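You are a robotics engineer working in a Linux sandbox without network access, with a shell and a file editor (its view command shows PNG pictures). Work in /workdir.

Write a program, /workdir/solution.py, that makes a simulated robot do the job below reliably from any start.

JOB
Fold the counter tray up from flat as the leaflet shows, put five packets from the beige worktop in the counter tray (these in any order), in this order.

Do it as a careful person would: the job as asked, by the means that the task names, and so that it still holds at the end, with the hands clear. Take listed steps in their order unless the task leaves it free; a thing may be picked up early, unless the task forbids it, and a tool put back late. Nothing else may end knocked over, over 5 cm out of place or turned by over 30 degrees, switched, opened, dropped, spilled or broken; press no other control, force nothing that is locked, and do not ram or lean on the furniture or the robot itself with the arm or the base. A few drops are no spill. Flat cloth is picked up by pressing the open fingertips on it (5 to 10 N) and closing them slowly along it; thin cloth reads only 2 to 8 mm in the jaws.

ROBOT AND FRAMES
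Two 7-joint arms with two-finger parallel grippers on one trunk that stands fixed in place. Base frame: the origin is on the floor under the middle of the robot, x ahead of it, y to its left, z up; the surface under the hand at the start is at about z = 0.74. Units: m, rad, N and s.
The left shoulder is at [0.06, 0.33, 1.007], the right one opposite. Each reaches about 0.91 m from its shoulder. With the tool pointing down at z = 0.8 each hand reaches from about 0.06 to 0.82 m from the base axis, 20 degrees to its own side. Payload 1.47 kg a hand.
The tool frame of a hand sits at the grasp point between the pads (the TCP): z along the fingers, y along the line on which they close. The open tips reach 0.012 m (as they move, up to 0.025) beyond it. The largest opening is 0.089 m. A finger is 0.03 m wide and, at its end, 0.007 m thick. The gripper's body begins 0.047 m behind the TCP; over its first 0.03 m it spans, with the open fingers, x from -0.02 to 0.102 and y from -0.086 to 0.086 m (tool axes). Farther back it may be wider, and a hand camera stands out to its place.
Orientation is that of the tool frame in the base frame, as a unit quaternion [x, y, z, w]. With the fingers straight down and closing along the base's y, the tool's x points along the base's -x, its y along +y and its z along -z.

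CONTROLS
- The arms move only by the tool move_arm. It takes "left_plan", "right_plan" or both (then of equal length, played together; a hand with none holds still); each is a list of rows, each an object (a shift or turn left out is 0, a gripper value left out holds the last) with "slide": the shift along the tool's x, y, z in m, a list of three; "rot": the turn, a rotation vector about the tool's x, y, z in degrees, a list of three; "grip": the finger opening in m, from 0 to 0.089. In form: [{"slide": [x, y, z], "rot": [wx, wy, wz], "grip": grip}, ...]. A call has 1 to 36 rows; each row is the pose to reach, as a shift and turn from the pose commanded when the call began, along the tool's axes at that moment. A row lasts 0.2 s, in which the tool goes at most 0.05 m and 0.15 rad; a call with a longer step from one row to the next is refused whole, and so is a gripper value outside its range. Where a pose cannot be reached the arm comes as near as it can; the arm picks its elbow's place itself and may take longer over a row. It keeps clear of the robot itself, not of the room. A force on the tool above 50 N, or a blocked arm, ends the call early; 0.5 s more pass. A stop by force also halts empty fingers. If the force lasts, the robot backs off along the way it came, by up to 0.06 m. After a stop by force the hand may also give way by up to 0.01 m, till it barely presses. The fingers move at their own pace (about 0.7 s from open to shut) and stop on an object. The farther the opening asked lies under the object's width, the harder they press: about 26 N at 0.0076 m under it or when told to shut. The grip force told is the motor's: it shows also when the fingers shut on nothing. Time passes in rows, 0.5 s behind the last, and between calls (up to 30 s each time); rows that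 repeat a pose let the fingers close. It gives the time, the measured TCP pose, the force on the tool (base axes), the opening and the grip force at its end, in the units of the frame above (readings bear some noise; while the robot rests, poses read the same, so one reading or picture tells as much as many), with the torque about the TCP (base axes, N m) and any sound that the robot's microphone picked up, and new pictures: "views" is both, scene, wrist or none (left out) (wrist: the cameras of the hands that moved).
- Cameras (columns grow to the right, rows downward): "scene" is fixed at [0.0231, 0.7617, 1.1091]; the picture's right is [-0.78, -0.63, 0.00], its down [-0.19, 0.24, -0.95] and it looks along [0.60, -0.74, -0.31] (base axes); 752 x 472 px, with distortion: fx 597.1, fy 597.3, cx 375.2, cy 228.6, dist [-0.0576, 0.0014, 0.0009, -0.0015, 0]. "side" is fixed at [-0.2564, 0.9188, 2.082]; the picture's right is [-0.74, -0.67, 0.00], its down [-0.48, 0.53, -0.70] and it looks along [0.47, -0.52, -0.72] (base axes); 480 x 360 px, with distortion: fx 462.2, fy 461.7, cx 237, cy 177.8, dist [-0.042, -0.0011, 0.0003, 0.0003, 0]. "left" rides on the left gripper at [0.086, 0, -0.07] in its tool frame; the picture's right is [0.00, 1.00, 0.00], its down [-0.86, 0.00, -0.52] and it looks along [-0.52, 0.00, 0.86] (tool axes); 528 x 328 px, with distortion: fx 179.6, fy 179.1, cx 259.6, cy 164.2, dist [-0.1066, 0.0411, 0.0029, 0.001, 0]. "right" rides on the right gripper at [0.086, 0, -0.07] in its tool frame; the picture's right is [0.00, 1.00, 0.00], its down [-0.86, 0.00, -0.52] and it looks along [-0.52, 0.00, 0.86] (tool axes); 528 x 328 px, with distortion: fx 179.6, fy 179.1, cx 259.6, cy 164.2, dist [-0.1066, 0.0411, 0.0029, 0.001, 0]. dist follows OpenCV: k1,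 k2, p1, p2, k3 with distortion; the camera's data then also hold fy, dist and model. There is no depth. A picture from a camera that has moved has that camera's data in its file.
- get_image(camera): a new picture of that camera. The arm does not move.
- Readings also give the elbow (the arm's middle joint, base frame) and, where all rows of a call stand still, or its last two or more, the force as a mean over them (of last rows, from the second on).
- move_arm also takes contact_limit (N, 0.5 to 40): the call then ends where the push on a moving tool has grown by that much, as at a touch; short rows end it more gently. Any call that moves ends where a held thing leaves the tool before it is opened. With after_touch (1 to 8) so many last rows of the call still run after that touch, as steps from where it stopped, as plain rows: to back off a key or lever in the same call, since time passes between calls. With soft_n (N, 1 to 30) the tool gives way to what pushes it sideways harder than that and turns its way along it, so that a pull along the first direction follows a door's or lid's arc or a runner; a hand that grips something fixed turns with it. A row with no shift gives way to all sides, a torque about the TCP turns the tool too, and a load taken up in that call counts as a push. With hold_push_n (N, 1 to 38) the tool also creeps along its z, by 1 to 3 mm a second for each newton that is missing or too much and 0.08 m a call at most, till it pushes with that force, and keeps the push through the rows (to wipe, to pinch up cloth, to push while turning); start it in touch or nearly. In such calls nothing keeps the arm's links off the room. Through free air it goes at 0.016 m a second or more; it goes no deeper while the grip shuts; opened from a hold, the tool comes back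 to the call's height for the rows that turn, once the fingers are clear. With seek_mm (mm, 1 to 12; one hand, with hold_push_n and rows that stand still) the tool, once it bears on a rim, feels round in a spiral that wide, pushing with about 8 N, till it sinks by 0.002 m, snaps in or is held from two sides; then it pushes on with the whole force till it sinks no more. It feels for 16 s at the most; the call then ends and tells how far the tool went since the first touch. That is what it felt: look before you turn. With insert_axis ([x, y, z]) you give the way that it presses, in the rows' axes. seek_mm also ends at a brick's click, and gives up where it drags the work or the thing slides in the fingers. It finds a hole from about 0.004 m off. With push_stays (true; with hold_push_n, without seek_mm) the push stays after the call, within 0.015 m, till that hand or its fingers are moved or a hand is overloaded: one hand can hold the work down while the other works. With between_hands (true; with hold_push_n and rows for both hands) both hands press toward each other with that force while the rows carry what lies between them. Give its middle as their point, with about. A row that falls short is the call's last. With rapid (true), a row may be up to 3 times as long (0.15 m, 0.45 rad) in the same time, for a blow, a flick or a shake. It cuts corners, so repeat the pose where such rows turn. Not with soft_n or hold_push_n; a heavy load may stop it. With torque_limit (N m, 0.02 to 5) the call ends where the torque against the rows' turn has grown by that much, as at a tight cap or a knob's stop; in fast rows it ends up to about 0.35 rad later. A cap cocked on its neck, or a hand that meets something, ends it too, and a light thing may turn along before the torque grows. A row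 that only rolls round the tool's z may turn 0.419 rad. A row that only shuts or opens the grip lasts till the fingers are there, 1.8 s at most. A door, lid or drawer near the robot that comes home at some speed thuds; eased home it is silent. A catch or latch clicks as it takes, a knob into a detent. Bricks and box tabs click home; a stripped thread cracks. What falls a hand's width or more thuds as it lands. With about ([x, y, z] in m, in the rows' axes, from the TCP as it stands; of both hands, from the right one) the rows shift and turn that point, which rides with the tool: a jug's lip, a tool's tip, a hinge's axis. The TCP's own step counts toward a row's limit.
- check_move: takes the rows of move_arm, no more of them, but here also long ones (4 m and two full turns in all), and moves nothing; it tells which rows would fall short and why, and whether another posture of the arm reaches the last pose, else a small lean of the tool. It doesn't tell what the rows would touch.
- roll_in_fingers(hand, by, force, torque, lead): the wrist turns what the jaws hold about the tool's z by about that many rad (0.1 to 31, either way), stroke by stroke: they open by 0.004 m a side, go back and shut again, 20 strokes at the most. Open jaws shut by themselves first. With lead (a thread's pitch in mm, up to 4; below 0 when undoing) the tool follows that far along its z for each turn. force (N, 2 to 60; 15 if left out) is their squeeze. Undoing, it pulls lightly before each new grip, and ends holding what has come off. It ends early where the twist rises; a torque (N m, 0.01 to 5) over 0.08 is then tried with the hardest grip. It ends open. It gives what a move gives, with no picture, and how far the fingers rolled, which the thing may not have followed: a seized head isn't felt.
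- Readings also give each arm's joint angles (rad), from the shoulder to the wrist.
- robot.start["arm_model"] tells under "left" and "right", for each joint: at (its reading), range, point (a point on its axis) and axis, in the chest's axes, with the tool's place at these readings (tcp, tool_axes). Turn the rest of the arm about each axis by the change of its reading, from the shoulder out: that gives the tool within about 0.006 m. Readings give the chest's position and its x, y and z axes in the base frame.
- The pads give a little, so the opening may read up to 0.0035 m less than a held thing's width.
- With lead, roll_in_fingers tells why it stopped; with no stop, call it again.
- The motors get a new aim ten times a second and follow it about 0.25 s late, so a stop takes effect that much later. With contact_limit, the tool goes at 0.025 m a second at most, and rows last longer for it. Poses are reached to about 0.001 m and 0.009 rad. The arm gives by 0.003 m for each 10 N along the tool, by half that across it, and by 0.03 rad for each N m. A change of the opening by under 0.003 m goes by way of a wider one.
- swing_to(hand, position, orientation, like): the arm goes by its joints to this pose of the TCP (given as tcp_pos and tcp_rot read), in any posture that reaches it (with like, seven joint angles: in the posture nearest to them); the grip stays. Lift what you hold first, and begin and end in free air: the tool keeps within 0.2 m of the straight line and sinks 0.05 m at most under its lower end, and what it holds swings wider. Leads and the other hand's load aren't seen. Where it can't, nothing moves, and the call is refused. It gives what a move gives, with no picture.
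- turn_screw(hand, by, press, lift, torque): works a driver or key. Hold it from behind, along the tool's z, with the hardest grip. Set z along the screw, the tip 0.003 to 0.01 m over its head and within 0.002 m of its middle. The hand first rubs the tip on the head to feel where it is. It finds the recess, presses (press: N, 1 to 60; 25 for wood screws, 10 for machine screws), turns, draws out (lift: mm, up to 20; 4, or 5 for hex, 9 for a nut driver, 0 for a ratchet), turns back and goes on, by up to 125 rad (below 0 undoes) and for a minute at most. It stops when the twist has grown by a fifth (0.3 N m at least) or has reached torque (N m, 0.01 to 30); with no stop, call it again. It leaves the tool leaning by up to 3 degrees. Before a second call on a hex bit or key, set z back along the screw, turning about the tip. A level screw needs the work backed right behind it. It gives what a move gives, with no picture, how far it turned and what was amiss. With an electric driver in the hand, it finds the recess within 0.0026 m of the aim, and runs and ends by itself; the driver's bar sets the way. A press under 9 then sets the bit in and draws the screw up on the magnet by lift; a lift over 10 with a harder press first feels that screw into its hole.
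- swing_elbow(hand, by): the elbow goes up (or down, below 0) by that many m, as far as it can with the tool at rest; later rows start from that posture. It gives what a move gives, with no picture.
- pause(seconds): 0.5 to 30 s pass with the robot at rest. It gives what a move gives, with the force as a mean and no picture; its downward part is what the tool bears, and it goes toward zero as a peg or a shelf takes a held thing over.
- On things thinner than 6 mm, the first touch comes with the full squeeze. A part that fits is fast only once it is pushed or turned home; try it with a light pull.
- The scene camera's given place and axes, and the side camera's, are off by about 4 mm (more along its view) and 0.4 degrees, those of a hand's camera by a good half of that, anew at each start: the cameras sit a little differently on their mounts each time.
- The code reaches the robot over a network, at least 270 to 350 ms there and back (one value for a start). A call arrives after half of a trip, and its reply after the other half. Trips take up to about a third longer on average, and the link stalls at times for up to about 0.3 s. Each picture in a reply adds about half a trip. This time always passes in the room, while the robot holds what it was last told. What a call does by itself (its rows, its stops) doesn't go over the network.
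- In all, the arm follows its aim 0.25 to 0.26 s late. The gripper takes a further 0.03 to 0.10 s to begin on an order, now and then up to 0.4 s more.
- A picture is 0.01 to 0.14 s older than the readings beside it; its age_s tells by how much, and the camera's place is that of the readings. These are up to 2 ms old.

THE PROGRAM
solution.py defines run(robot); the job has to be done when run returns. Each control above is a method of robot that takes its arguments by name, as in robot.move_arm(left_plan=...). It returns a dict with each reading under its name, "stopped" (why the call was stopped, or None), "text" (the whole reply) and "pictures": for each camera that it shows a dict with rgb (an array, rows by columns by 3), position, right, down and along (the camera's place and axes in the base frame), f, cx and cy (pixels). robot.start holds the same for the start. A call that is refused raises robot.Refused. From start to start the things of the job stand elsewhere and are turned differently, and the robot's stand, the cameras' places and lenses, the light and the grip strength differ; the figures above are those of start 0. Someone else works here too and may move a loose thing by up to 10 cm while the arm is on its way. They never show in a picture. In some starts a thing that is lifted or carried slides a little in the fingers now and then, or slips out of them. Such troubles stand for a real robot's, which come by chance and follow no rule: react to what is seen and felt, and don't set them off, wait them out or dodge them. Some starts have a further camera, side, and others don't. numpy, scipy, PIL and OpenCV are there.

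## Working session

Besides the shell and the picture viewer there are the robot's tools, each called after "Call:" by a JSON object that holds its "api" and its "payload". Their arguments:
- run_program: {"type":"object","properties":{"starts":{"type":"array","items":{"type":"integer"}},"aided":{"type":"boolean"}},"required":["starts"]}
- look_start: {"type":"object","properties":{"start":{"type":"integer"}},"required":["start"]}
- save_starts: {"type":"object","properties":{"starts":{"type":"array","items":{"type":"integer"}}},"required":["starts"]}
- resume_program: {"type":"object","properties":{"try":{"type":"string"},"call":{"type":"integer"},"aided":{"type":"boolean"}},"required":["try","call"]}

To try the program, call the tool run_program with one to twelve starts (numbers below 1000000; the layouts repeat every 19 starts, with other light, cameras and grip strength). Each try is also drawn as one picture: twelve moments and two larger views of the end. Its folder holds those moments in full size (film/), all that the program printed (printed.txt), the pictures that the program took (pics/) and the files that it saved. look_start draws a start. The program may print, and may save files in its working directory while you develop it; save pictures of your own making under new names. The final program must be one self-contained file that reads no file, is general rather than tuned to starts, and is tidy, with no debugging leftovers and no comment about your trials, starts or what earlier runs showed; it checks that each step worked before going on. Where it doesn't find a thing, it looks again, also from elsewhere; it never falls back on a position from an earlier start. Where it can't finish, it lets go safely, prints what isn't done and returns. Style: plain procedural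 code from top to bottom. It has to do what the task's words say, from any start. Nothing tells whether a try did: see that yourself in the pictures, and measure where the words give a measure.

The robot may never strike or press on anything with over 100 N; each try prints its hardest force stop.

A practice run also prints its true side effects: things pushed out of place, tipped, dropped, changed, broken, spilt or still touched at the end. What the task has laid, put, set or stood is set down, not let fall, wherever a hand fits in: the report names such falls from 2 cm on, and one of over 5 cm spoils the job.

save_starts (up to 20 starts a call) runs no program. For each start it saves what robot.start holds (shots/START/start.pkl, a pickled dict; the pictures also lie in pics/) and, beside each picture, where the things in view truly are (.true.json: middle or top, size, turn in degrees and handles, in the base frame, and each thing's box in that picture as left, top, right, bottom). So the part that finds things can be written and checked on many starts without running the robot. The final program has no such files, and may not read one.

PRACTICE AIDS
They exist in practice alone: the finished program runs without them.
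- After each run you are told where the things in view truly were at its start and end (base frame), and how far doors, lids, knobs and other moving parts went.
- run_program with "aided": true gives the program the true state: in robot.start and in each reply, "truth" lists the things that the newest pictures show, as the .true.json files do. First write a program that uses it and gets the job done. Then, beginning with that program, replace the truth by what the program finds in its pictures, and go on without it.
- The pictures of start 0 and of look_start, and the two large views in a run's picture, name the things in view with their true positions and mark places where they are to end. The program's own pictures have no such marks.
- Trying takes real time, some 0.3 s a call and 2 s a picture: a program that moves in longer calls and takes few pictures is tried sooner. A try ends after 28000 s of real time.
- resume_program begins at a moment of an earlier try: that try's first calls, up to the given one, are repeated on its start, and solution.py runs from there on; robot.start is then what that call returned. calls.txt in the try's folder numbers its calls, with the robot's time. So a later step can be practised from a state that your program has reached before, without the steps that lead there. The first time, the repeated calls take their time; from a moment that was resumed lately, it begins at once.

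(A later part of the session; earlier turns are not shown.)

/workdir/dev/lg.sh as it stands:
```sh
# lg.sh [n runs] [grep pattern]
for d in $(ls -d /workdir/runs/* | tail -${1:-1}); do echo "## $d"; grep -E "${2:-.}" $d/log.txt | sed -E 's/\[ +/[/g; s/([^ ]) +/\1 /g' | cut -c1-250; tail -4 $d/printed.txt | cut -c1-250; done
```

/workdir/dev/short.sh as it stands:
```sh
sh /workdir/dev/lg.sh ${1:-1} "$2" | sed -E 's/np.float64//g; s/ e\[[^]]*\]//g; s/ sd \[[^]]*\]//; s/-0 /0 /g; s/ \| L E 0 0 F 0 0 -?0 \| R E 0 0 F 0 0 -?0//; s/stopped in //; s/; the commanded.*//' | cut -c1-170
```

View /workdir/runs/088_start9/film.png

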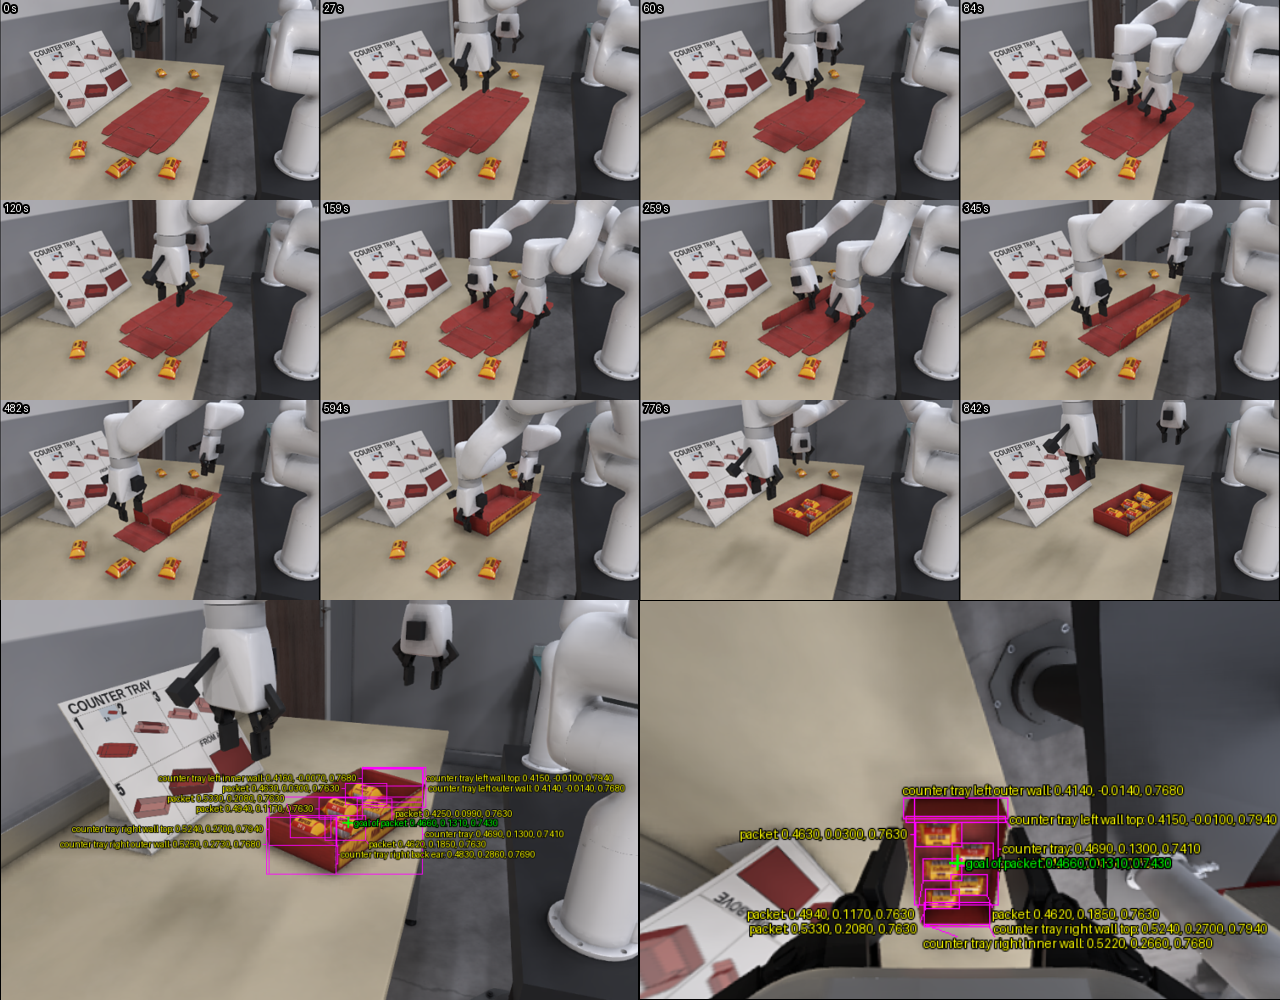

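Call:
{"api": "run_program", "payload": {"starts": [11,12,13,14,15,16,17,18], "aided": true}}

```text
start 11: the program ran to its end; ended at 866 s after 407 calls; force stops 0; side effects: none; picture: runs/089_start11/film.png
truly, at the start (base frame, m): counter tray middle [0.554, -0.014, 0.741], turned -92.0 degrees; packet middle [0.693, 0.258, 0.76], turned -98.0 degrees; counter tray inside top [0.558, -0.014, 0.743], turned -92.0 degrees; packet middle [0.473, 0.312, 0.76], turned -98.0 degrees; packet middle [0.448, -0.35, 0.76], turned -110.0 degrees; packet middle [0.69, -0.396, 0.76], turned -114.0 degrees; packet middle [0.385, 0.3, 0.76], turned -92.0 degrees; counter tray left front ear middle [0.457, 0.173, 0.741], turned to 0.0 degrees (shut 90.0, open 0.0); counter tray left wall top middle [0.56, 0.196, 0.741], turned to 0.0 degrees (shut 90.0, open 0.0); counter tray left inner wall middle [0.56, 0.225, 0.741], turned to 0.0 degrees (shut 90.0, open 0.0); counter tray left outer wall middle [0.559, 0.166, 0.741], turned to 0.0 degrees (shut 90.0, open 0.0); counter tray right front ear middle [0.447, -0.195, 0.741], turned to 0.0 degrees (shut 90.0, open 0.0); counter tray right wall top middle [0.548, -0.224, 0.741], turned to 0.0 degrees (shut 90.0, open 0.0); counter tray right outer wall middle [0.548, -0.194, 0.741], turned to 0.0 degrees (shut 90.0, open 0.0); counter tray right inner wall middle [0.547, -0.253, 0.741], turned to 0.0 degrees (shut 90.0, open 0.0); counter tray left back ear middle [0.661, 0.167, 0.741], turned to 0.0 degrees (shut 90.0, open 0.0)
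truly, at the end (base frame, m): counter tray middle [0.52, -0.019, 0.741], turned -101.0 degrees; packet middle [0.482, -0.06, 0.763], turned -11.0 degrees; counter tray inside top [0.524, -0.02, 0.743], turned -101.0 degrees; packet middle [0.546, -0.022, 0.763], turned 169.0 degrees; packet middle [0.502, 0.031, 0.763], turned 169.0 degrees; packet middle [0.564, 0.071, 0.763], turned 169.0 degrees; packet middle [0.527, -0.12, 0.763], turned -11.0 degrees; counter tray right wall top middle [0.491, -0.166, 0.794], turned to 94.8 degrees (shut 90.0, open 0.0); counter tray left wall top middle [0.549, 0.128, 0.794], turned to 93.2 degrees (shut 90.0, open 0.0); counter tray right outer wall middle [0.491, -0.17, 0.768], turned to 89.5 degrees (shut 90.0, open 0.0); counter tray left outer wall middle [0.549, 0.132, 0.768], turned to 89.5 degrees (shut 90.0, open 0.0); counter tray right inner wall middle [0.492, -0.163, 0.768], turned to 84.4 degrees (shut 90.0, open 0.0); counter tray left inner wall middle [0.548, 0.125, 0.768], turned to 86.0 degrees (shut 90.0, open 0.0); counter tray right back ear middle [0.534, -0.175, 0.769], turned to 89.6 degrees (shut 90.0, open 0.0); counter tray left back ear middle [0.592, 0.12, 0.769], turned to 89.6 degrees (shut 90.0, open 0.0); counter tray left front ear middle [0.506, 0.137, 0.769], turned to 89.6 degrees (shut 90.0, open 0.0)
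truly, parts that move: counter tray left front ear turns from 90 (shut) to 0 (open) degrees: 0 at the start, -26 to 146.5 on the way, 89.6 at the end; counter tray left wall top turns from 90 (shut) to 0 (open) degrees: 0 at the start, 0 to 97.9 on the way, 93.2 at the end; counter tray left inner wall turns from 90 (shut) to 0 (open) degrees: 0 at the start, 0 to 109.1 on the way, 86 at the end; counter tray left outer wall turns from 90 (shut) to 0 (open) degrees: 0 at the start, -0.1 to 92.3 on the way, 89.5 at the end; counter tray right front ear turns from 90 (shut) to 0 (open) degrees: 0 at the start, -26 to 151.8 on the way, 89.6 at the end; counter tray right wall top turns from 90 (shut) to 0 (open) degrees: 0 at the start, 0 to 98.2 on the way, 94.8 at the end; counter tray right outer wall turns from 90 (shut) to 0 (open) degrees: 0 at the start, 0 to 90.5 on the way, 89.5 at the end; counter tray right inner wall turns from 90 (shut) to 0 (open) degrees: 0 at the start, 0 to 109.1 on the way, 84.4 at the end
The tray is folded and locked, and five packets lie in it.

start 12: the program ran to its end; ended at 1031 s after 490 calls; force stops 0; side effects: none; picture: runs/089_start12/film.png
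truly, at the start (base frame, m): counter tray middle [0.617, 0.002, 0.741], turned -95.0 degrees; packet middle [0.504, 0.363, 0.76], turned -77.0 degrees; counter tray inside top [0.621, 0.002, 0.743], turned -95.0 degrees; packet middle [0.715, -0.289, 0.76], turned -120.0 degrees; packet middle [0.499, -0.339, 0.76], turned -122.0 degrees; packet middle [0.433, 0.334, 0.76], turned -91.0 degrees; packet middle [0.769, 0.326, 0.76], turned -49.0 degrees; counter tray left front ear middle [0.531, 0.195, 0.741], turned to 0.0 degrees (shut 90.0, open 0.0); counter tray left inner wall middle [0.637, 0.241, 0.741], turned to 0.0 degrees (shut 90.0, open 0.0); counter tray left wall top middle [0.635, 0.211, 0.741], turned to 0.0 degrees (shut 90.0, open 0.0); counter tray left outer wall middle [0.632, 0.182, 0.741], turned to 0.0 degrees (shut 90.0, open 0.0); counter tray front wall middle [0.514, 0.011, 0.741], turned to 0.0 degrees (shut 90.0, open 0.0); counter tray right front ear middle [0.499, -0.172, 0.741], turned to 0.0 degrees (shut 90.0, open 0.0); counter tray left back ear middle [0.734, 0.177, 0.741], turned to 0.0 degrees (shut 90.0, open 0.0); counter tray right outer wall middle [0.601, -0.177, 0.741], turned to 0.0 degrees (shut 90.0, open 0.0); counter tray right wall top middle [0.598, -0.207, 0.741], turned to 0.0 degrees (shut 90.0, open 0.0)
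truly, at the end (base frame, m): counter tray middle [0.519, -0.018, 0.741], turned -109.0 degrees; packet middle [0.518, -0.116, 0.763], turned -18.0 degrees; counter tray inside top [0.523, -0.02, 0.743], turned -109.0 degrees; packet middle [0.478, -0.052, 0.763], turned -18.0 degrees; packet middle [0.546, -0.024, 0.763], turned 160.0 degrees; packet middle [0.51, 0.037, 0.763], turned 161.0 degrees; packet middle [0.578, 0.067, 0.763], turned 162.0 degrees; counter tray left wall top middle [0.568, 0.124, 0.794], turned to 93.5 degrees (shut 90.0, open 0.0); counter tray right wall top middle [0.471, -0.16, 0.794], turned to 94.9 degrees (shut 90.0, open 0.0); counter tray left outer wall middle [0.569, 0.127, 0.768], turned to 89.5 degrees (shut 90.0, open 0.0); counter tray right outer wall middle [0.47, -0.164, 0.768], turned to 89.5 degrees (shut 90.0, open 0.0); counter tray left inner wall middle [0.567, 0.12, 0.768], turned to 85.7 degrees (shut 90.0, open 0.0); counter tray left back ear middle [0.609, 0.11, 0.769], turned to 89.6 degrees (shut 90.0, open 0.0); counter tray right inner wall middle [0.472, -0.157, 0.768], turned to 84.3 degrees (shut 90.0, open 0.0); counter tray left front ear middle [0.526, 0.138, 0.769], turned to 89.6 degrees (shut 90.0, open 0.0); counter tray right back ear middle [0.512, -0.174, 0.769], turned to 89.6 degrees (shut 90.0, open 0.0)
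truly, parts that move: counter tray left front ear turns from 90 (shut) to 0 (open) degrees: 0 at the start, -21.9 to 150 on the way, 89.6 at the end; counter tray left inner wall turns from 90 (shut) to 0 (open) degrees: 0 at the start, 0 to 110.9 on the way, 85.7 at the end; counter tray left wall top turns from 90 (shut) to 0 (open) degrees: 0 at the start, 0 to 97.9 on the way, 93.5 at the end; counter tray left outer wall turns from 90 (shut) to 0 (open) degrees: 0 at the start, -0.1 to 92 on the way, 89.5 at the end; counter tray front wall turns from 90 (shut) to 0 (open) degrees: 0 at the start, 0 to 145.6 on the way, 86.2 at the end; counter tray right front ear turns from 90 (shut) to 0 (open) degrees: 0 at the start, -21.9 to 148.9 on the way, 89.6 at the end; counter tray left back ear turns from 90 (shut) to 0 (open) degrees: 0 at the start, -27.8 to 151.7 on the way, 89.6 at the end; counter tray right outer wall turns from 90 (shut) to 0 (open) degrees: 0 at the start, 0 to 90.6 on the way, 89.5 at the end
The tray is folded and locked, and five packets lie in it.

start 13: the program ran to its end; ended at 994 s after 497 calls; force stops 0; side effects: none; picture: runs/089_start13/film.png
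truly, at the start (base frame, m): counter tray middle [0.585, 0.008, 0.741], turned -91.0 degrees; packet middle [0.463, 0.286, 0.76], turned -81.0 degrees; counter tray inside top [0.589, 0.008, 0.743], turned -91.0 degrees; packet middle [0.654, -0.437, 0.76], turned -61.0 degrees; packet middle [0.458, -0.302, 0.76], turned -79.0 degrees; packet middle [0.541, 0.342, 0.76], turned -91.0 degrees; packet middle [0.735, 0.294, 0.76], turned -80.0 degrees; counter tray right front ear middle [0.48, -0.174, 0.741], turned to 0.0 degrees (shut 90.0, open 0.0); counter tray left front ear middle [0.487, 0.194, 0.741], turned to 0.0 degrees (shut 90.0, open 0.0); counter tray right outer wall middle [0.581, -0.172, 0.741], turned to 0.0 degrees (shut 90.0, open 0.0); counter tray right wall top middle [0.581, -0.202, 0.741], turned to 0.0 degrees (shut 90.0, open 0.0); counter tray right inner wall middle [0.58, -0.231, 0.741], turned to 0.0 degrees (shut 90.0, open 0.0); counter tray front wall middle [0.482, 0.01, 0.741], turned to 0.0 degrees (shut 90.0, open 0.0); counter tray left outer wall middle [0.589, 0.188, 0.741], turned to 0.0 degrees (shut 90.0, open 0.0); counter tray left wall top middle [0.589, 0.218, 0.741], turned to 0.0 degrees (shut 90.0, open 0.0); counter tray left inner wall middle [0.59, 0.247, 0.741], turned to 0.0 degrees (shut 90.0, open 0.0)
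truly, at the end (base frame, m): counter tray middle [0.488, 0.003, 0.741], turned -82.0 degrees; packet middle [0.503, 0.101, 0.763], turned -172.0 degrees; counter tray inside top [0.492, 0.004, 0.743], turned -82.0 degrees; packet middle [0.454, 0.043, 0.763], turned -173.0 degrees; packet middle [0.467, -0.045, 0.763], turned 10.0 degrees; packet middle [0.517, 0.005, 0.763], turned -172.0 degrees; packet middle [0.527, -0.088, 0.763], turned 8.0 degrees; counter tray right wall top middle [0.509, -0.145, 0.794], turned to 94.6 degrees (shut 90.0, open 0.0); counter tray left wall top middle [0.468, 0.152, 0.794], turned to 93.0 degrees (shut 90.0, open 0.0); counter tray right outer wall middle [0.509, -0.149, 0.768], turned to 89.5 degrees (shut 90.0, open 0.0); counter tray left outer wall middle [0.467, 0.155, 0.768], turned to 89.5 degrees (shut 90.0, open 0.0); counter tray right inner wall middle [0.508, -0.142, 0.768], turned to 84.6 degrees (shut 90.0, open 0.0); counter tray left inner wall middle [0.468, 0.148, 0.768], turned to 86.3 degrees (shut 90.0, open 0.0); counter tray right front ear middle [0.465, -0.151, 0.769], turned to 89.6 degrees (shut 90.0, open 0.0); counter tray right back ear middle [0.552, -0.139, 0.769], turned to 89.6 degrees (shut 90.0, open 0.0); counter tray left back ear middle [0.511, 0.158, 0.769], turned to 89.6 degrees (shut 90.0, open 0.0)
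truly, parts that move: counter tray right front ear turns from 90 (shut) to 0 (open) degrees: 0 at the start, -18.6 to 151.9 on the way, 89.6 at the end; counter tray left front ear turns from 90 (shut) to 0 (open) degrees: 0 at the start, -18.6 to 149 on the way, 89.6 at the end; counter tray right outer wall turns from 90 (shut) to 0 (open) degrees: 0 at the start, 0 to 90.5 on the way, 89.5 at the end; counter tray right wall top turns from 90 (shut) to 0 (open) degrees: 0 at the start, 0 to 98.2 on the way, 94.6 at the end; counter tray right inner wall turns from 90 (shut) to 0 (open) degrees: 0 at the start, 0 to 108.9 on the way, 84.6 at the end; counter tray front wall turns from 90 (shut) to 0 (open) degrees: 0 at the start, 0 to 144.3 on the way, 86 at the end; counter tray left outer wall turns from 90 (shut) to 0 (open) degrees: 0 at the start, -0.1 to 92.4 on the way, 89.5 at the end; counter tray left wall top turns from 90 (shut) to 0 (open) degrees: 0 at the start, 0 to 97.6 on the way, 93 at the end
The tray is folded and locked, and five packets lie in it.

start 14: the program ran to its end; ended at 857 s after 401 calls; force stops 0; side effects: none; picture: runs/089_start14/film.png
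truly, at the start (base frame, m): counter tray middle [0.482, 0.109, 0.741], turned -89.0 degrees; packet middle [0.669, 0.262, 0.76], turned -88.0 degrees; counter tray inside top [0.486, 0.109, 0.743], turned -89.0 degrees; packet middle [0.52, 0.41, 0.76], turned -94.0 degrees; packet middle [0.458, -0.247, 0.76], turned -70.0 degrees; packet middle [0.593, -0.199, 0.76], turned -125.0 degrees; packet middle [0.441, 0.436, 0.76], turned -73.0 degrees; counter tray right outer wall middle [0.485, -0.071, 0.741], turned to 0.0 degrees (shut 90.0, open 0.0); counter tray right wall top middle [0.485, -0.101, 0.741], turned to 0.0 degrees (shut 90.0, open 0.0); counter tray right front ear middle [0.383, -0.077, 0.741], turned to 0.0 degrees (shut 90.0, open 0.0); counter tray right inner wall middle [0.486, -0.13, 0.741], turned to 0.0 degrees (shut 90.0, open 0.0); counter tray left outer wall middle [0.478, 0.289, 0.741], turned to 0.0 degrees (shut 90.0, open 0.0); counter tray left wall top middle [0.478, 0.319, 0.741], turned to 0.0 degrees (shut 90.0, open 0.0); counter tray left inner wall middle [0.477, 0.348, 0.741], turned to 0.0 degrees (shut 90.0, open 0.0); counter tray left front ear middle [0.376, 0.291, 0.741], turned to 0.0 degrees (shut 90.0, open 0.0); counter tray right back ear middle [0.587, -0.073, 0.741], turned to 0.0 degrees (shut 90.0, open 0.0)
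truly, at the end (base frame, m): counter tray middle [0.449, 0.105, 0.741], turned -81.0 degrees; packet middle [0.493, 0.013, 0.763], turned 9.0 degrees; counter tray inside top [0.453, 0.105, 0.743], turned -81.0 degrees; packet middle [0.461, 0.202, 0.763], turned -171.0 degrees; packet middle [0.415, 0.144, 0.763], turned -171.0 degrees; packet middle [0.478, 0.106, 0.763], turned -171.0 degrees; packet middle [0.431, 0.05, 0.763], turned 8.0 degrees; counter tray left wall top middle [0.424, 0.253, 0.794], turned to 94.3 degrees (shut 90.0, open 0.0); counter tray right wall top middle [0.473, -0.044, 0.794], turned to 94.2 degrees (shut 90.0, open 0.0); counter tray left outer wall middle [0.424, 0.256, 0.768], turned to 89.5 degrees (shut 90.0, open 0.0); counter tray right outer wall middle [0.474, -0.047, 0.768], turned to 89.5 degrees (shut 90.0, open 0.0); counter tray left inner wall middle [0.425, 0.249, 0.768], turned to 84.9 degrees (shut 90.0, open 0.0); counter tray left back ear middle [0.468, 0.26, 0.769], turned to 89.6 degrees (shut 90.0, open 0.0); counter tray right inner wall middle [0.472, -0.04, 0.768], turned to 85.0 degrees (shut 90.0, open 0.0); counter tray left front ear middle [0.381, 0.246, 0.769], turned to 89.6 degrees (shut 90.0, open 0.0); counter tray right front ear middle [0.43, -0.051, 0.769], turned to 89.6 degrees (shut 90.0, open 0.0)
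truly, parts that move: counter tray right outer wall turns from 90 (shut) to 0 (open) degrees: 0 at the start, 0 to 90.6 on the way, 89.5 at the end; counter tray right wall top turns from 90 (shut) to 0 (open) degrees: 0 at the start, 0 to 98.5 on the way, 94.2 at the end; counter tray right front ear turns from 90 (shut) to 0 (open) degrees: 0 at the start, -27.8 to 152.9 on the way, 89.6 at the end; counter tray right inner wall turns from 90 (shut) to 0 (open) degrees: 0 at the start, 0 to 109.4 on the way, 85 at the end; counter tray left outer wall turns from 90 (shut) to 0 (open) degrees: 0 at the start, 0 to 91.8 on the way, 89.5 at the end; counter tray left wall top turns from 90 (shut) to 0 (open) degrees: 0 at the start, 0 to 97.5 on the way, 94.3 at the end; counter tray left inner wall turns from 90 (shut) to 0 (open) degrees: 0 at the start, 0 to 110.9 on the way, 84.9 at the end; counter tray left front ear turns from 90 (shut) to 0 (open) degrees: 0 at the start, -27.8 to 147.6 on the way, 89.6 at the end
The tray is folded and locked, and five packets lie in it.

start 15: the program ran to its end; ended at 856 s after 408 calls; force stops 0; side effects: none; picture: runs/089_start15/film.png
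truly, at the start (base frame, m): counter tray middle [0.566, -0.051, 0.741], turned -108.0 degrees; packet middle [0.517, 0.245, 0.76], turned -67.0 degrees; counter tray inside top [0.569, -0.052, 0.743], turned -108.0 degrees; packet middle [0.675, -0.35, 0.76], turned -97.0 degrees; packet middle [0.739, 0.286, 0.76], turned -84.0 degrees; packet middle [0.607, 0.275, 0.76], turned -97.0 degrees; packet middle [0.576, -0.496, 0.76], turned -110.0 degrees; counter tray left front ear middle [0.525, 0.156, 0.741], turned to 0.0 degrees (shut 90.0, open 0.0); counter tray left wall top middle [0.63, 0.149, 0.741], turned to 0.0 degrees (shut 90.0, open 0.0); counter tray left inner wall middle [0.639, 0.177, 0.741], turned to 0.0 degrees (shut 90.0, open 0.0); counter tray left outer wall middle [0.621, 0.121, 0.741], turned to 0.0 degrees (shut 90.0, open 0.0); counter tray right front ear middle [0.412, -0.195, 0.741], turned to 0.0 degrees (shut 90.0, open 0.0); counter tray front wall middle [0.467, -0.019, 0.741], turned to 0.0 degrees (shut 90.0, open 0.0); counter tray right outer wall middle [0.51, -0.222, 0.741], turned to 0.0 degrees (shut 90.0, open 0.0); counter tray right wall top middle [0.501, -0.25, 0.741], turned to 0.0 degrees (shut 90.0, open 0.0); counter tray right inner wall middle [0.492, -0.278, 0.741], turned to 0.0 degrees (shut 90.0, open 0.0)
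truly, at the end (base frame, m): counter tray middle [0.557, -0.02, 0.741], turned -98.0 degrees; packet middle [0.536, 0.03, 0.763], turned 172.0 degrees; counter tray inside top [0.561, -0.02, 0.743], turned -98.0 degrees; packet middle [0.6, 0.072, 0.763], turned 172.0 degrees; packet middle [0.584, -0.025, 0.763], turned 172.0 degrees; packet middle [0.525, -0.061, 0.763], turned -8.0 degrees; packet middle [0.573, -0.117, 0.763], turned -8.0 degrees; counter tray left wall top middle [0.578, 0.129, 0.794], turned to 94.5 degrees (shut 90.0, open 0.0); counter tray right wall top middle [0.537, -0.169, 0.794], turned to 94.3 degrees (shut 90.0, open 0.0); counter tray left outer wall middle [0.578, 0.132, 0.768], turned to 89.5 degrees (shut 90.0, open 0.0); counter tray right outer wall middle [0.537, -0.172, 0.768], turned to 89.5 degrees (shut 90.0, open 0.0); counter tray left inner wall middle [0.577, 0.125, 0.768], turned to 84.7 degrees (shut 90.0, open 0.0); counter tray left back ear middle [0.621, 0.123, 0.769], turned to 89.6 degrees (shut 90.0, open 0.0); counter tray left front ear middle [0.534, 0.135, 0.769], turned to 89.6 degrees (shut 90.0, open 0.0); counter tray right inner wall middle [0.538, -0.165, 0.768], turned to 84.9 degrees (shut 90.0, open 0.0); counter tray right front ear middle [0.494, -0.163, 0.769], turned to 89.6 degrees (shut 90.0, open 0.0)
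truly, parts that move: counter tray left front ear turns from 90 (shut) to 0 (open) degrees: 0 at the start, -19.4 to 151.4 on the way, 89.6 at the end; counter tray left wall top turns from 90 (shut) to 0 (open) degrees: 0 at the start, 0 to 97.5 on the way, 94.5 at the end; counter tray left inner wall turns from 90 (shut) to 0 (open) degrees: 0 at the start, 0 to 111.2 on the way, 84.7 at the end; counter tray left outer wall turns from 90 (shut) to 0 (open) degrees: 0 at the start, -0.1 to 90.7 on the way, 89.5 at the end; counter tray right front ear turns from 90 (shut) to 0 (open) degrees: 0 at the start, -19.4 to 151.6 on the way, 89.6 at the end; counter tray front wall turns from 90 (shut) to 0 (open) degrees: 0 at the start, 0 to 144.6 on the way, 86.1 at the end; counter tray right outer wall turns from 90 (shut) to 0 (open) degrees: 0 at the start, 0 to 90.5 on the way, 89.5 at the end; counter tray right wall top turns from 90 (shut) to 0 (open) degrees: 0 at the start, 0 to 98.5 on the way, 94.3 at the end
The tray is folded and locked, and five packets lie in it.

start 16: the program ran to its end; ended at 835 s after 389 calls; force stops 0; side effects: none; picture: runs/089_start16/film.png
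truly, at the start (base frame, m): counter tray middle [0.571, -0.002, 0.741], turned -111.0 degrees; packet middle [0.373, 0.333, 0.76], turned -87.0 degrees; counter tray inside top [0.575, -0.004, 0.743], turned -111.0 degrees; packet middle [0.476, -0.366, 0.76], turned -110.0 degrees; packet middle [0.449, 0.326, 0.76], turned -100.0 degrees; packet middle [0.549, 0.314, 0.76], turned -85.0 degrees; packet middle [0.631, -0.332, 0.76], turned -69.0 degrees; counter tray right front ear middle [0.41, -0.139, 0.741], turned to 0.0 degrees (shut 90.0, open 0.0); counter tray right wall top middle [0.497, -0.198, 0.741], turned to 0.0 degrees (shut 90.0, open 0.0); counter tray right outer wall middle [0.507, -0.171, 0.741], turned to 0.0 degrees (shut 90.0, open 0.0); counter tray right inner wall middle [0.486, -0.226, 0.741], turned to 0.0 degrees (shut 90.0, open 0.0); counter tray right back ear middle [0.601, -0.211, 0.741], turned to 0.0 degrees (shut 90.0, open 0.0); counter tray front wall middle [0.474, 0.034, 0.741], turned to 0.0 degrees (shut 90.0, open 0.0); counter tray left front ear middle [0.541, 0.206, 0.741], turned to 0.0 degrees (shut 90.0, open 0.0); counter tray back wall middle [0.667, -0.039, 0.741], turned to 0.0 degrees (shut 90.0, open 0.0); counter tray left outer wall middle [0.635, 0.166, 0.741], turned to 0.0 degrees (shut 90.0, open 0.0)
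truly, at the end (base frame, m): counter tray middle [0.494, 0.013, 0.741], turned -111.0 degrees; packet middle [0.485, 0.069, 0.763], turned 159.0 degrees; counter tray inside top [0.498, 0.012, 0.743], turned -111.0 degrees; packet middle [0.556, 0.093, 0.763], turned 159.0 degrees; packet middle [0.521, 0.002, 0.763], turned 160.0 degrees; packet middle [0.454, -0.019, 0.763], turned -20.0 degrees; packet middle [0.492, -0.086, 0.763], turned -20.0 degrees; counter tray left wall top middle [0.547, 0.154, 0.794], turned to 93.9 degrees (shut 90.0, open 0.0); counter tray right wall top middle [0.442, -0.127, 0.794], turned to 93.9 degrees (shut 90.0, open 0.0); counter tray left outer wall middle [0.548, 0.157, 0.768], turned to 89.5 degrees (shut 90.0, open 0.0); counter tray right outer wall middle [0.441, -0.131, 0.768], turned to 89.5 degrees (shut 90.0, open 0.0); counter tray left inner wall middle [0.546, 0.15, 0.768], turned to 85.3 degrees (shut 90.0, open 0.0); counter tray right inner wall middle [0.443, -0.124, 0.768], turned to 85.3 degrees (shut 90.0, open 0.0); counter tray left back ear middle [0.588, 0.138, 0.769], turned to 89.6 degrees (shut 90.0, open 0.0); counter tray right back ear middle [0.483, -0.143, 0.769], turned to 89.6 degrees (shut 90.0, open 0.0); counter tray left front ear middle [0.506, 0.169, 0.769], turned to 89.6 degrees (shut 90.0, open 0.0)
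truly, parts that move: counter tray right front ear turns from 90 (shut) to 0 (open) degrees: 0 at the start, -25.1 to 151 on the way, 89.6 at the end; counter tray right wall top turns from 90 (shut) to 0 (open) degrees: 0 at the start, 0 to 97.6 on the way, 93.9 at the end; counter tray right outer wall turns from 90 (shut) to 0 (open) degrees: 0 at the start, 0 to 90.5 on the way, 89.5 at the end; counter tray right inner wall turns from 90 (shut) to 0 (open) degrees: 0 at the start, 0 to 109.8 on the way, 85.3 at the end; counter tray right back ear turns from 90 (shut) to 0 (open) degrees: 0 at the start, -28 to 156.8 on the way, 89.6 at the end; counter tray front wall turns from 90 (shut) to 0 (open) degrees: 0 at the start, 0 to 146.7 on the way, 86.2 at the end; counter tray left front ear turns from 90 (shut) to 0 (open) degrees: 0 at the start, -25.1 to 151 on the way, 89.6 at the end; counter tray back wall turns from 90 (shut) to 0 (open) degrees: 0 at the start, 0 to 148.2 on the way, 86.2 at the end
The tray is folded and locked, and five packets lie in it.

start 17: the program ran to its end; ended at 849 s after 413 calls; force stops 0; side effects: none; picture: runs/089_start17/film.png
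truly, at the start (base frame, m): counter tray middle [0.522, -0.101, 0.741], turned -83.0 degrees; packet middle [0.662, 0.278, 0.76], turned -122.0 degrees; counter tray inside top [0.526, -0.101, 0.743], turned -83.0 degrees; packet middle [0.495, -0.452, 0.76], turned -83.0 degrees; packet middle [0.689, -0.425, 0.76], turned -98.0 degrees; packet middle [0.424, 0.224, 0.76], turned -64.0 degrees; packet middle [0.507, 0.244, 0.76], turned -77.0 degrees; counter tray left inner wall middle [0.494, 0.136, 0.741], turned to 0.0 degrees (shut 90.0, open 0.0); counter tray left wall top middle [0.498, 0.107, 0.741], turned to 0.0 degrees (shut 90.0, open 0.0); counter tray left back ear middle [0.602, 0.094, 0.741], turned to 0.0 degrees (shut 90.0, open 0.0); counter tray left outer wall middle [0.501, 0.078, 0.741], turned to 0.0 degrees (shut 90.0, open 0.0); counter tray left front ear middle [0.4, 0.07, 0.741], turned to 0.0 degrees (shut 90.0, open 0.0); counter tray right front ear middle [0.443, -0.296, 0.741], turned to 0.0 degrees (shut 90.0, open 0.0); counter tray front wall middle [0.42, -0.113, 0.741], turned to 0.0 degrees (shut 90.0, open 0.0); counter tray right outer wall middle [0.544, -0.28, 0.741], turned to 0.0 degrees (shut 90.0, open 0.0); counter tray right wall top middle [0.547, -0.31, 0.741], turned to 0.0 degrees (shut 90.0, open 0.0)
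truly, at the end (base frame, m): counter tray middle [0.468, -0.068, 0.741], turned -76.0 degrees; packet middle [0.476, 0.031, 0.763], turned -166.0 degrees; counter tray inside top [0.472, -0.067, 0.743], turned -76.0 degrees; packet middle [0.495, -0.061, 0.763], turned -166.0 degrees; packet middle [0.429, -0.03, 0.763], turned -166.0 degrees; packet middle [0.453, -0.123, 0.763], turned 14.0 degrees; packet middle [0.521, -0.155, 0.763], turned 14.0 degrees; counter tray left wall top middle [0.433, 0.078, 0.794], turned to 93.9 degrees (shut 90.0, open 0.0); counter tray right wall top middle [0.504, -0.214, 0.794], turned to 94.4 degrees (shut 90.0, open 0.0); counter tray left outer wall middle [0.432, 0.081, 0.768], turned to 89.5 degrees (shut 90.0, open 0.0); counter tray right outer wall middle [0.505, -0.217, 0.768], turned to 89.5 degrees (shut 90.0, open 0.0); counter tray left inner wall middle [0.433, 0.074, 0.768], turned to 85.3 degrees (shut 90.0, open 0.0); counter tray left back ear middle [0.475, 0.089, 0.769], turned to 89.6 degrees (shut 90.0, open 0.0); counter tray right inner wall middle [0.503, -0.21, 0.768], turned to 84.8 degrees (shut 90.0, open 0.0); counter tray left front ear middle [0.39, 0.068, 0.769], turned to 89.6 degrees (shut 90.0, open 0.0); counter tray right front ear middle [0.462, -0.224, 0.769], turned to 89.6 degrees (shut 90.0, open 0.0)
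truly, parts that move: counter tray left inner wall turns from 90 (shut) to 0 (open) degrees: 0 at the start, 0 to 110.7 on the way, 85.3 at the end; counter tray left wall top turns from 90 (shut) to 0 (open) degrees: 0 at the start, 0 to 98.1 on the way, 93.9 at the end; counter tray left back ear turns from 90 (shut) to 0 (open) degrees: 0 at the start, -27.1 to 153.7 on the way, 89.6 at the end; counter tray left outer wall turns from 90 (shut) to 0 (open) degrees: 0 at the start, -0.1 to 92.3 on the way, 89.5 at the end; counter tray left front ear turns from 90 (shut) to 0 (open) degrees: 0 at the start, -18.5 to 150.5 on the way, 89.6 at the end; counter tray right front ear turns from 90 (shut) to 0 (open) degrees: 0 at the start, -18.5 to 149.6 on the way, 89.6 at the end; counter tray front wall turns from 90 (shut) to 0 (open) degrees: 0 at the start, 0 to 144.3 on the way, 86.3 at the end; counter tray right outer wall turns from 90 (shut) to 0 (open) degrees: 0 at the start, 0 to 90.5 on the way, 89.5 at the end
The tray is folded and locked, and five packets lie in it.

start 18: the program ran to its end; ended at 935 s after 451 calls; force stops 0; side effects: none; picture: runs/089_start18/film.png
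truly, at the start (base frame, m): counter tray middle [0.645, 0.074, 0.741], turned -81.0 degrees; packet middle [0.513, -0.34, 0.76], turned -123.0 degrees; counter tray inside top [0.649, 0.074, 0.743], turned -81.0 degrees; packet middle [0.79, -0.3, 0.76], turned -54.0 degrees; packet middle [0.625, 0.406, 0.76], turned -96.0 degrees; packet middle [0.821, 0.397, 0.76], turned -79.0 degrees; packet middle [0.477, 0.433, 0.76], turned -96.0 degrees; counter tray right front ear middle [0.572, -0.124, 0.741], turned to 0.0 degrees (shut 90.0, open 0.0); counter tray front wall middle [0.543, 0.058, 0.741], turned to 0.0 degrees (shut 90.0, open 0.0); counter tray right outer wall middle [0.672, -0.104, 0.741], turned to 0.0 degrees (shut 90.0, open 0.0); counter tray right wall top middle [0.677, -0.134, 0.741], turned to 0.0 degrees (shut 90.0, open 0.0); counter tray right inner wall middle [0.681, -0.163, 0.741], turned to 0.0 degrees (shut 90.0, open 0.0); counter tray right back ear middle [0.773, -0.093, 0.741], turned to 0.0 degrees (shut 90.0, open 0.0); counter tray left front ear middle [0.516, 0.24, 0.741], turned to 0.0 degrees (shut 90.0, open 0.0); counter tray back wall middle [0.747, 0.09, 0.741], turned to 0.0 degrees (shut 90.0, open 0.0)
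truly, at the end (base frame, m): counter tray middle [0.544, 0.104, 0.741], turned -89.0 degrees; packet middle [0.572, 0.225, 0.763], turned -166.0 degrees; counter tray inside top [0.548, 0.105, 0.743], turned -89.0 degrees; packet middle [0.517, 0.146, 0.763], turned -179.0 degrees; packet middle [0.514, 0.054, 0.763], turned 1.0 degrees; packet middle [0.572, 0.102, 0.763], turned 180.0 degrees; packet middle [0.572, 0.009, 0.763], turned 1.0 degrees; counter tray left wall top middle [0.542, 0.255, 0.794], turned to 93.8 degrees (shut 90.0, open 0.0); counter tray right wall top middle [0.546, -0.046, 0.794], turned to 94.6 degrees (shut 90.0, open 0.0); counter tray left outer wall middle [0.542, 0.258, 0.768], turned to 89.5 degrees (shut 90.0, open 0.0); counter tray right outer wall middle [0.546, -0.049, 0.768], turned to 89.5 degrees (shut 90.0, open 0.0); counter tray left inner wall middle [0.542, 0.251, 0.768], turned to 85.5 degrees (shut 90.0, open 0.0); counter tray left back ear middle [0.586, 0.255, 0.769], turned to 89.6 degrees (shut 90.0, open 0.0); counter tray right inner wall middle [0.546, -0.042, 0.768], turned to 84.7 degrees (shut 90.0, open 0.0); counter tray left front ear middle [0.498, 0.254, 0.769], turned to 89.6 degrees (shut 90.0, open 0.0); counter tray right front ear middle [0.502, -0.046, 0.769], turned to 89.6 degrees (shut 90.0, open 0.0)
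truly, parts that move: counter tray right front ear turns from 90 (shut) to 0 (open) degrees: 0 at the start, -22.7 to 151.5 on the way, 89.6 at the end; counter tray front wall turns from 90 (shut) to 0 (open) degrees: 0 at the start, 0 to 145.9 on the way, 86 at the end; counter tray right outer wall turns from 90 (shut) to 0 (open) degrees: 0 at the start, 0 to 90.6 on the way, 89.5 at the end; counter tray right wall top turns from 90 (shut) to 0 (open) degrees: 0 at the start, 0 to 97.8 on the way, 94.6 at the end; counter tray right inner wall turns from 90 (shut) to 0 (open) degrees: 0 at the start, 0 to 108.7 on the way, 84.7 at the end; counter tray right back ear turns from 90 (shut) to 0 (open) degrees: 0 at the start, -27.8 to 156.7 on the way, 89.6 at the end; counter tray left front ear turns from 90 (shut) to 0 (open) degrees: 0 at the start, -22.7 to 150 on the way, 89.6 at the end; counter tray back wall turns from 90 (shut) to 0 (open) degrees: 0 at the start, 0 to 148 on the way, 86.1 at the end
The tray is folded and locked, and five packets lie in it.
```

```bash
cd /workdir; sh dev/short.sh 8 'STOP.*limit|FAIL|== (fold_w|fill)|REACH|NOFIT|inside'
```

```text
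## /workdir/runs/089_start11
      REACH left hand out of reach, approached as far as the arm can: row 7 (row 7: the arm would meet the other arm; short by 0.012 m and 0.0 rad)
FAILED 45 a pose was out of reach [('fold_walls', 855), ('pry', 811), ('flank', 797), ('travel', 563)] W 0 0
== fold_walls W 88 88 | L E -11 -12 F 0 0 0 | R E -11 -12 F 0 0 0 call 176 t=361
  inside 5 [-1 -3 0] [-1 -3 1] [5 -3 0] [-1 2 0] [-1 2 0]
== fill_tray W 86 86 | L E 90 90 F 90 93 86 | R E 90 90 F 90 95 84 call 406 t=861
The tray is folded and locked, and five packets lie in it.
## /workdir/runs/089_start12
== fold_walls W 88 87 | L E -13 -9 F 0 0 0 | R E -13 -9 F 0 0 0 call 176 t=359
  NOFIT 319 share 0.81 W 86 86 | L E 90 90 F 90 94 86 | R E 90 90 F 90 95 84
FAILED 319 the tray was not where it had been seen [('fill_tray', 1220), ('stow', 1204), ('g', 1348), ('confirm_tray', 692)] W 86 86 | L E 90 90 F 90 94 86 | R E 90 90 F 
  inside 0
  NOFIT 354 share 0.82 W 86 86 | L E 90 90 F 90 94 86 | R E 90 90 F 90 95 84
FAILED 354 the tray was not where it had been seen [('fill_tray', 1220), ('stow', 1204), ('g', 1348), ('confirm_tray', 692)] W 86 86 | L E 90 90 F 90 94 86 | R E 90 90 F 
  inside 0
  NOFIT 389 share 0.82 W 86 86 | L E 90 90 F 90 94 86 | R E 90 90 F 90 95 84
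FAILED 389 the tray was not where it had been seen [('fill_tray', 1220), ('stow', 1204), ('g', 1348), ('confirm_tray', 692)] W 86 86 | L E 90 90 F 90 94 86 | R E 90 90 F 
  inside 0
  inside 5 [0 2 0] [-1 3 0] [-3 -3 1] [0 -1 -2] [1 2 -8]
== fill_tray W 86 86 | L E 90 90 F 90 94 86 | R E 90 90 F 90 95 84 call 489 t=1026
The tray is folded and locked, and five packets lie in it.
## /workdir/runs/089_start13
== fold_walls W 88 86 | L E -13 -7 F 0 0 0 | R E -13 -7 F 0 0 0 call 181 t=354
  NOFIT 283 share 0.81 W 86 86 | L E 88 87 F 52 55 63 | R E 90 88 F 0 0 0
  NOFIT 286 share 0.81 W 86 86 | L E 88 87 F 52 55 63 | R E 90 88 F 0 0 0
FAILED 289 the tabs did not click [('fold_end', 971)] W 86 86 | L E 88 87 F 52 55 63 | R E 90 88 F 0 0 0
  NOFIT 427 share 0.74 W 86 86 | L E 90 90 F 90 93 86 | R E 90 90 F 90 95 85
FAILED 427 the tray was not where it had been seen [('fill_tray', 1220), ('stow', 1204), ('g', 1348), ('confirm_tray', 692)] W 86 86 | L E 90 90 F 90 93 86 | R E 90 90 F 
  inside 2 [-2 3 1] [0 2 1]
  inside 5 [0 1 4] [-1 -1 -1] [1 -2 0] [-2 0 -11] [-2 -1 0]
== fill_tray W 86 86 | L E 90 90 F 90 93 86 | R E 90 90 F 90 95 85 call 496 t=989
The tray is folded and locked, and five packets lie in it.
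## /workdir/runs/089_start14
== fold_walls W 87 88 | L E -11 -13 F 0 0 0 | R E -11 -13 F 0 0 0 call 164 t=345
FAILED 332 the fingers closed on no packet [('fill_tray', 1220), ('stow', 1201), ('pick', 1045)] W 86 86 | L E 90 90 F 90 94 85 | R E 90 90 F 90 94 85
  inside 2 [-1 2 0] [0 -1 2]
  inside 5 [0 -3 1] [0 -2 0] [-2 -1 0] [-1 -4 0] [-1 1 -4]
== fill_tray W 86 86 | L E 90 90 F 90 94 85 | R E 90 90 F 90 94 85 call 400 t=852
The tray is folded and locked, and five packets lie in it.
## /workdir/runs/089_start15
== fold_walls W 91 86 | L E -23 -8 F 0 0 0 | R E -23 -8 F 0 0 0 call 127 t=271
  NOFIT 307 share 0.82 W 86 86 | L E 90 90 F 90 94 85 | R E 90 90 F 90 94 85
FAILED 307 the tray was not where it had been seen [('fill_tray', 1220), ('stow', 1204), ('g', 1348), ('confirm_tray', 692)] W 86 86 | L E 90 90 F 90 94 85 | R E 90 90 F 
  inside 0
  inside 5 [-1 -1 0] [-1 1 0] [0 -3 0] [0 3 0] [0 -1 5]
== fill_tray W 86 86 | L E 90 90 F 90 94 85 | R E 90 90 F 90 94 85 call 407 t=851
The tray is folded and locked, and five packets lie in it.
## /workdir/runs/089_start16
== fold_walls W 88 88 | L E -13 -11 F 0 0 0 | R E -13 -11 F 0 0 0 call 138 t=290
  NOFIT 291 share 0.85 W 86 86 | L E 90 90 F 90 94 85 | R E 90 90 F 90 94 85
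FAILED 291 the tray was not where it had been seen [('fill_tray', 1220), ('stow', 1204), ('g', 1348), ('confirm_tray', 692)] W 86 86 | L E 90 90 F 90 94 85 | R E 90 90 F 
  inside 0
  inside 5 [-9 2 0] [1 1 1] [1 1 1] [-3 2 -1] [1 2 -1]
== fill_tray W 86 86 | L E 90 90 F 90 94 85 | R E 90 90 F 90 94 85 call 388 t=830
The tray is folded and locked, and five packets lie in it.
## /workdir/runs/089_start17
== fold_walls W 88 86 | L E -12 -7 F 0 0 0 | R E -12 -7 F 0 0 0 call 150 t=312
FAILED 328 a packet slipped out of the fingers [('fill_tray', 1220), ('stow', 1205), ('set_down', 1056)] W 86 86 | L E 90 90 F 90 94 85 | R E 90 90 F 90 94 85
  inside 1 [-2 3 0]
  inside 5 [1 -1 -2] [-1 3 0] [-2 3 -1] [0 1 26] [6 -2 1]
== fill_tray W 86 86 | L E 90 90 F 90 94 85 | R E 90 90 F 90 94 85 call 412 t=844
The tray is folded and locked, and five packets lie in it.
## /workdir/runs/089_start18
== fold_walls W 88 87 | L E -13 -10 F 0 0 0 | R E -13 -10 F 0 0 0 call 152 t=325
FAILED 323 something was in the hand's way [('fill_tray', 1212), ('g', 1348), ('park', 1086), ('pick', 1041)] W 86 86 | L E 90 90 F 90 94 85 | R E 90 90 F 90 95 85
  inside 0
FAILED 377 a packet slipped out of the fingers [('fill_tray', 1220), ('stow', 1205), ('set_down', 1056)] W 86 86 | L E 90 90 F 90 94 85 | R E 90 90 F 90 95 85
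  inside 2 [7 -5 -6] [-2 -2 -2]
  inside 5 [0 1 0] [1 1 3] [-3 -4 -23] [-2 -1 -2] [-2 -2 -1]
== fill_tray W 86 86 | L E 90 90 F 90 94 86 | R E 90 90 F 90 95 85 call 449 t=930
The tray is folded and locked, and five packets lie in it.
```

```bash
cd /workdir; python3 dev/showfit.py runs/089_start12/fit_319.pkl | cut -c1-200; cp tmp/a.png tmp/a1.png; python3 dev/showfit.py runs/089_start13/fit_283.pkl | cut -c1-250; python3 -c "
import cv2,numpy as np
a=cv2.imread('/workdir/tmp/a1.png');b=cv2.imread('/workdir/tmp/a.png');cv2.imwrite('/workdir/tmp/b.png',cv2.resize(np.hstack([a,b]),None,fx=.75,fy=.75,interpolation=cv2.INTER_AREA))"
grep -B22 'NOFIT 283' runs/089_start13/log.txt | sed -E 's/\[ +/[/g; s/([^ ]) +/\1 /g' | cut -c1-150; grep -B7 "FAILED 323" runs/089_start18/log.txt | sed -E 's/\[ +/[/g; s/([^ ]) +/\1 /g' | cut -c1-150
```

```text
[ 0.521 -0.019 -0.324] [ 0.52  -0.014 -0.324] [0.    0.    0.001] 0.8066465256797583 {'name': 'counter tray', 'centre': [0.519, -0.018, 0.742], 'size': [0.306, 0.153, 0.003], 'yaw': -109.0, 'tilt': 0,
[ 0.482  0.016  0.163 82.361 90.    90.    70.    90.   ] [ 0.485  0.018  0.153 84.896 86.368 92.88  64.618 92.811] [ 0.001  0.001  0.003  0.981  0.895 10.545  0.688 10.628] 0.8053097345132744 {'name': 'counter tray', 'centre': [0.488, 0.002, 0.741],
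  confirmed err [0.4 2. -0.3] share 0.98 sd [0.5 0.3 0.2]
   257 lower:2 r e[1.7 -0.6 -0.8] f[0 0 0] g0.0/21 
   258 hold_tray:8 r e[1.1 1.3 2.5] f[0 0 6] g0.0/22 
   259 hold_tray:11 r e[1.1 2.7 4.7] f[1 4 9] g0.0/22 
   260 hold_tray:11 r e[1.2 3.7 6.1] f[2 4 12] g0.0/22 
  confirmed err [0.2 1.7 -0.3] share 0.98 sd [0.5 0.3 0.2]
   263 lower:2 l e[0.2 -1.5 0.4] f[0 0 0] g55.6/0 | r e f[1 1 13] g0.0/22 
   264 roll_end:9 l e[0.1 -1.6 0.4] f[1 0 0] g55.6/0 | r e f[1 2 13] g0.0/22 
   266 roll_end:10 l e[1.6 0.5 1.9] f[3 0 3] g56.1/1 | r e f[-1 1 14] g0.0/22 
   267 roll_end:11 l e[-1.3 -0.8 3. ] f[-1 0 4] g0.0/23 | r e f[-1 0 14] g0.0/23 
   268 roll_end:12 l e[-0.2 -1. 2.2] f[-1 0 4] g58.2/2 | r e f[0 0 15] g0.0/22 
   269 roll_end:13 l e[-0.1 -0.8 2.1] f[-1 0 2] g48.8/1 | r e f[0 0 14] g0.0/21 
   270 lock_end:2 l e[-0.4 -1.1 0.4] f[-4 -1 -1] g40.8/2 | r e f[-1 -2 14] g0.0/22 
   271 lock_end:3 r e[2.1 0.8 -3.7] f[1 1 0] g0.0/21 
   272 lock_end:5 l e[-0.3 -0.7 0.2] f[0 1 0] g9.3/28 
   273 lock_end:9 l e[0.2 -0.9 0.7] f[0 -1 -1] g9.3/14 
   274 lock_end:11 l e[-0.2 -0. 1.8] f[0 0 2] g9.3/14 
   275 lock_end:12 l e[0.3 -2. 1.5] f[-1 -1 0] g30.5/0 
   276 lock_end:15 l e[0.3 -1.9 1.2] f[-1 -1 0] g0.0/20 
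   277 lock_end:17 l e[-1.7 3.2 6.8] f[-1 3 8] g0.0/20 
   278 lock_end:18 l e[-1.2 3.2 3.6] f[6 -4 27] g0.0/20 
   279 lock_end:19 l e[-2. 1.9 -4.7] f[-1 0 0] g0.0/20 
  NOFIT 283 share 0.81 sd [0.8 0.5 0.2] W 86 86 | L E 88 87 F 52 55 63 | R E 90 88 F -0 0 0
      STOP 315 stopped in row 16 (right hand): the force on the tool changed by as much as was asked; the commanded pose now lies on the row's li
   315 set_down:5 r e[-1. 0.5 3.5] f[0 0 0] g38.6/21 
   316 set_down:11 r e[0. 0. -0.1] f[0 0 0] g48.4/0 
   317 set_down:13 r e[-0.9 0.4 0.7] f[0 1 0] g48.4/0 
  parked [710 -302 37]
      STOP 323 stopped in row 6 (left hand): the force on the tool changed by as much as was asked; the commanded pose now lies on the row's line
   323 lower:2 l e[2.7 1.9 1.5] f[0 0 1] g61.4/0 
FAILED 323 something was in the hand's way [('fill_tray', 1212), ('g', 1348), ('park', 1086), ('pick', 1041)] W 86 86 | L E 90 90 F 90 94 85 | R E 90 
```

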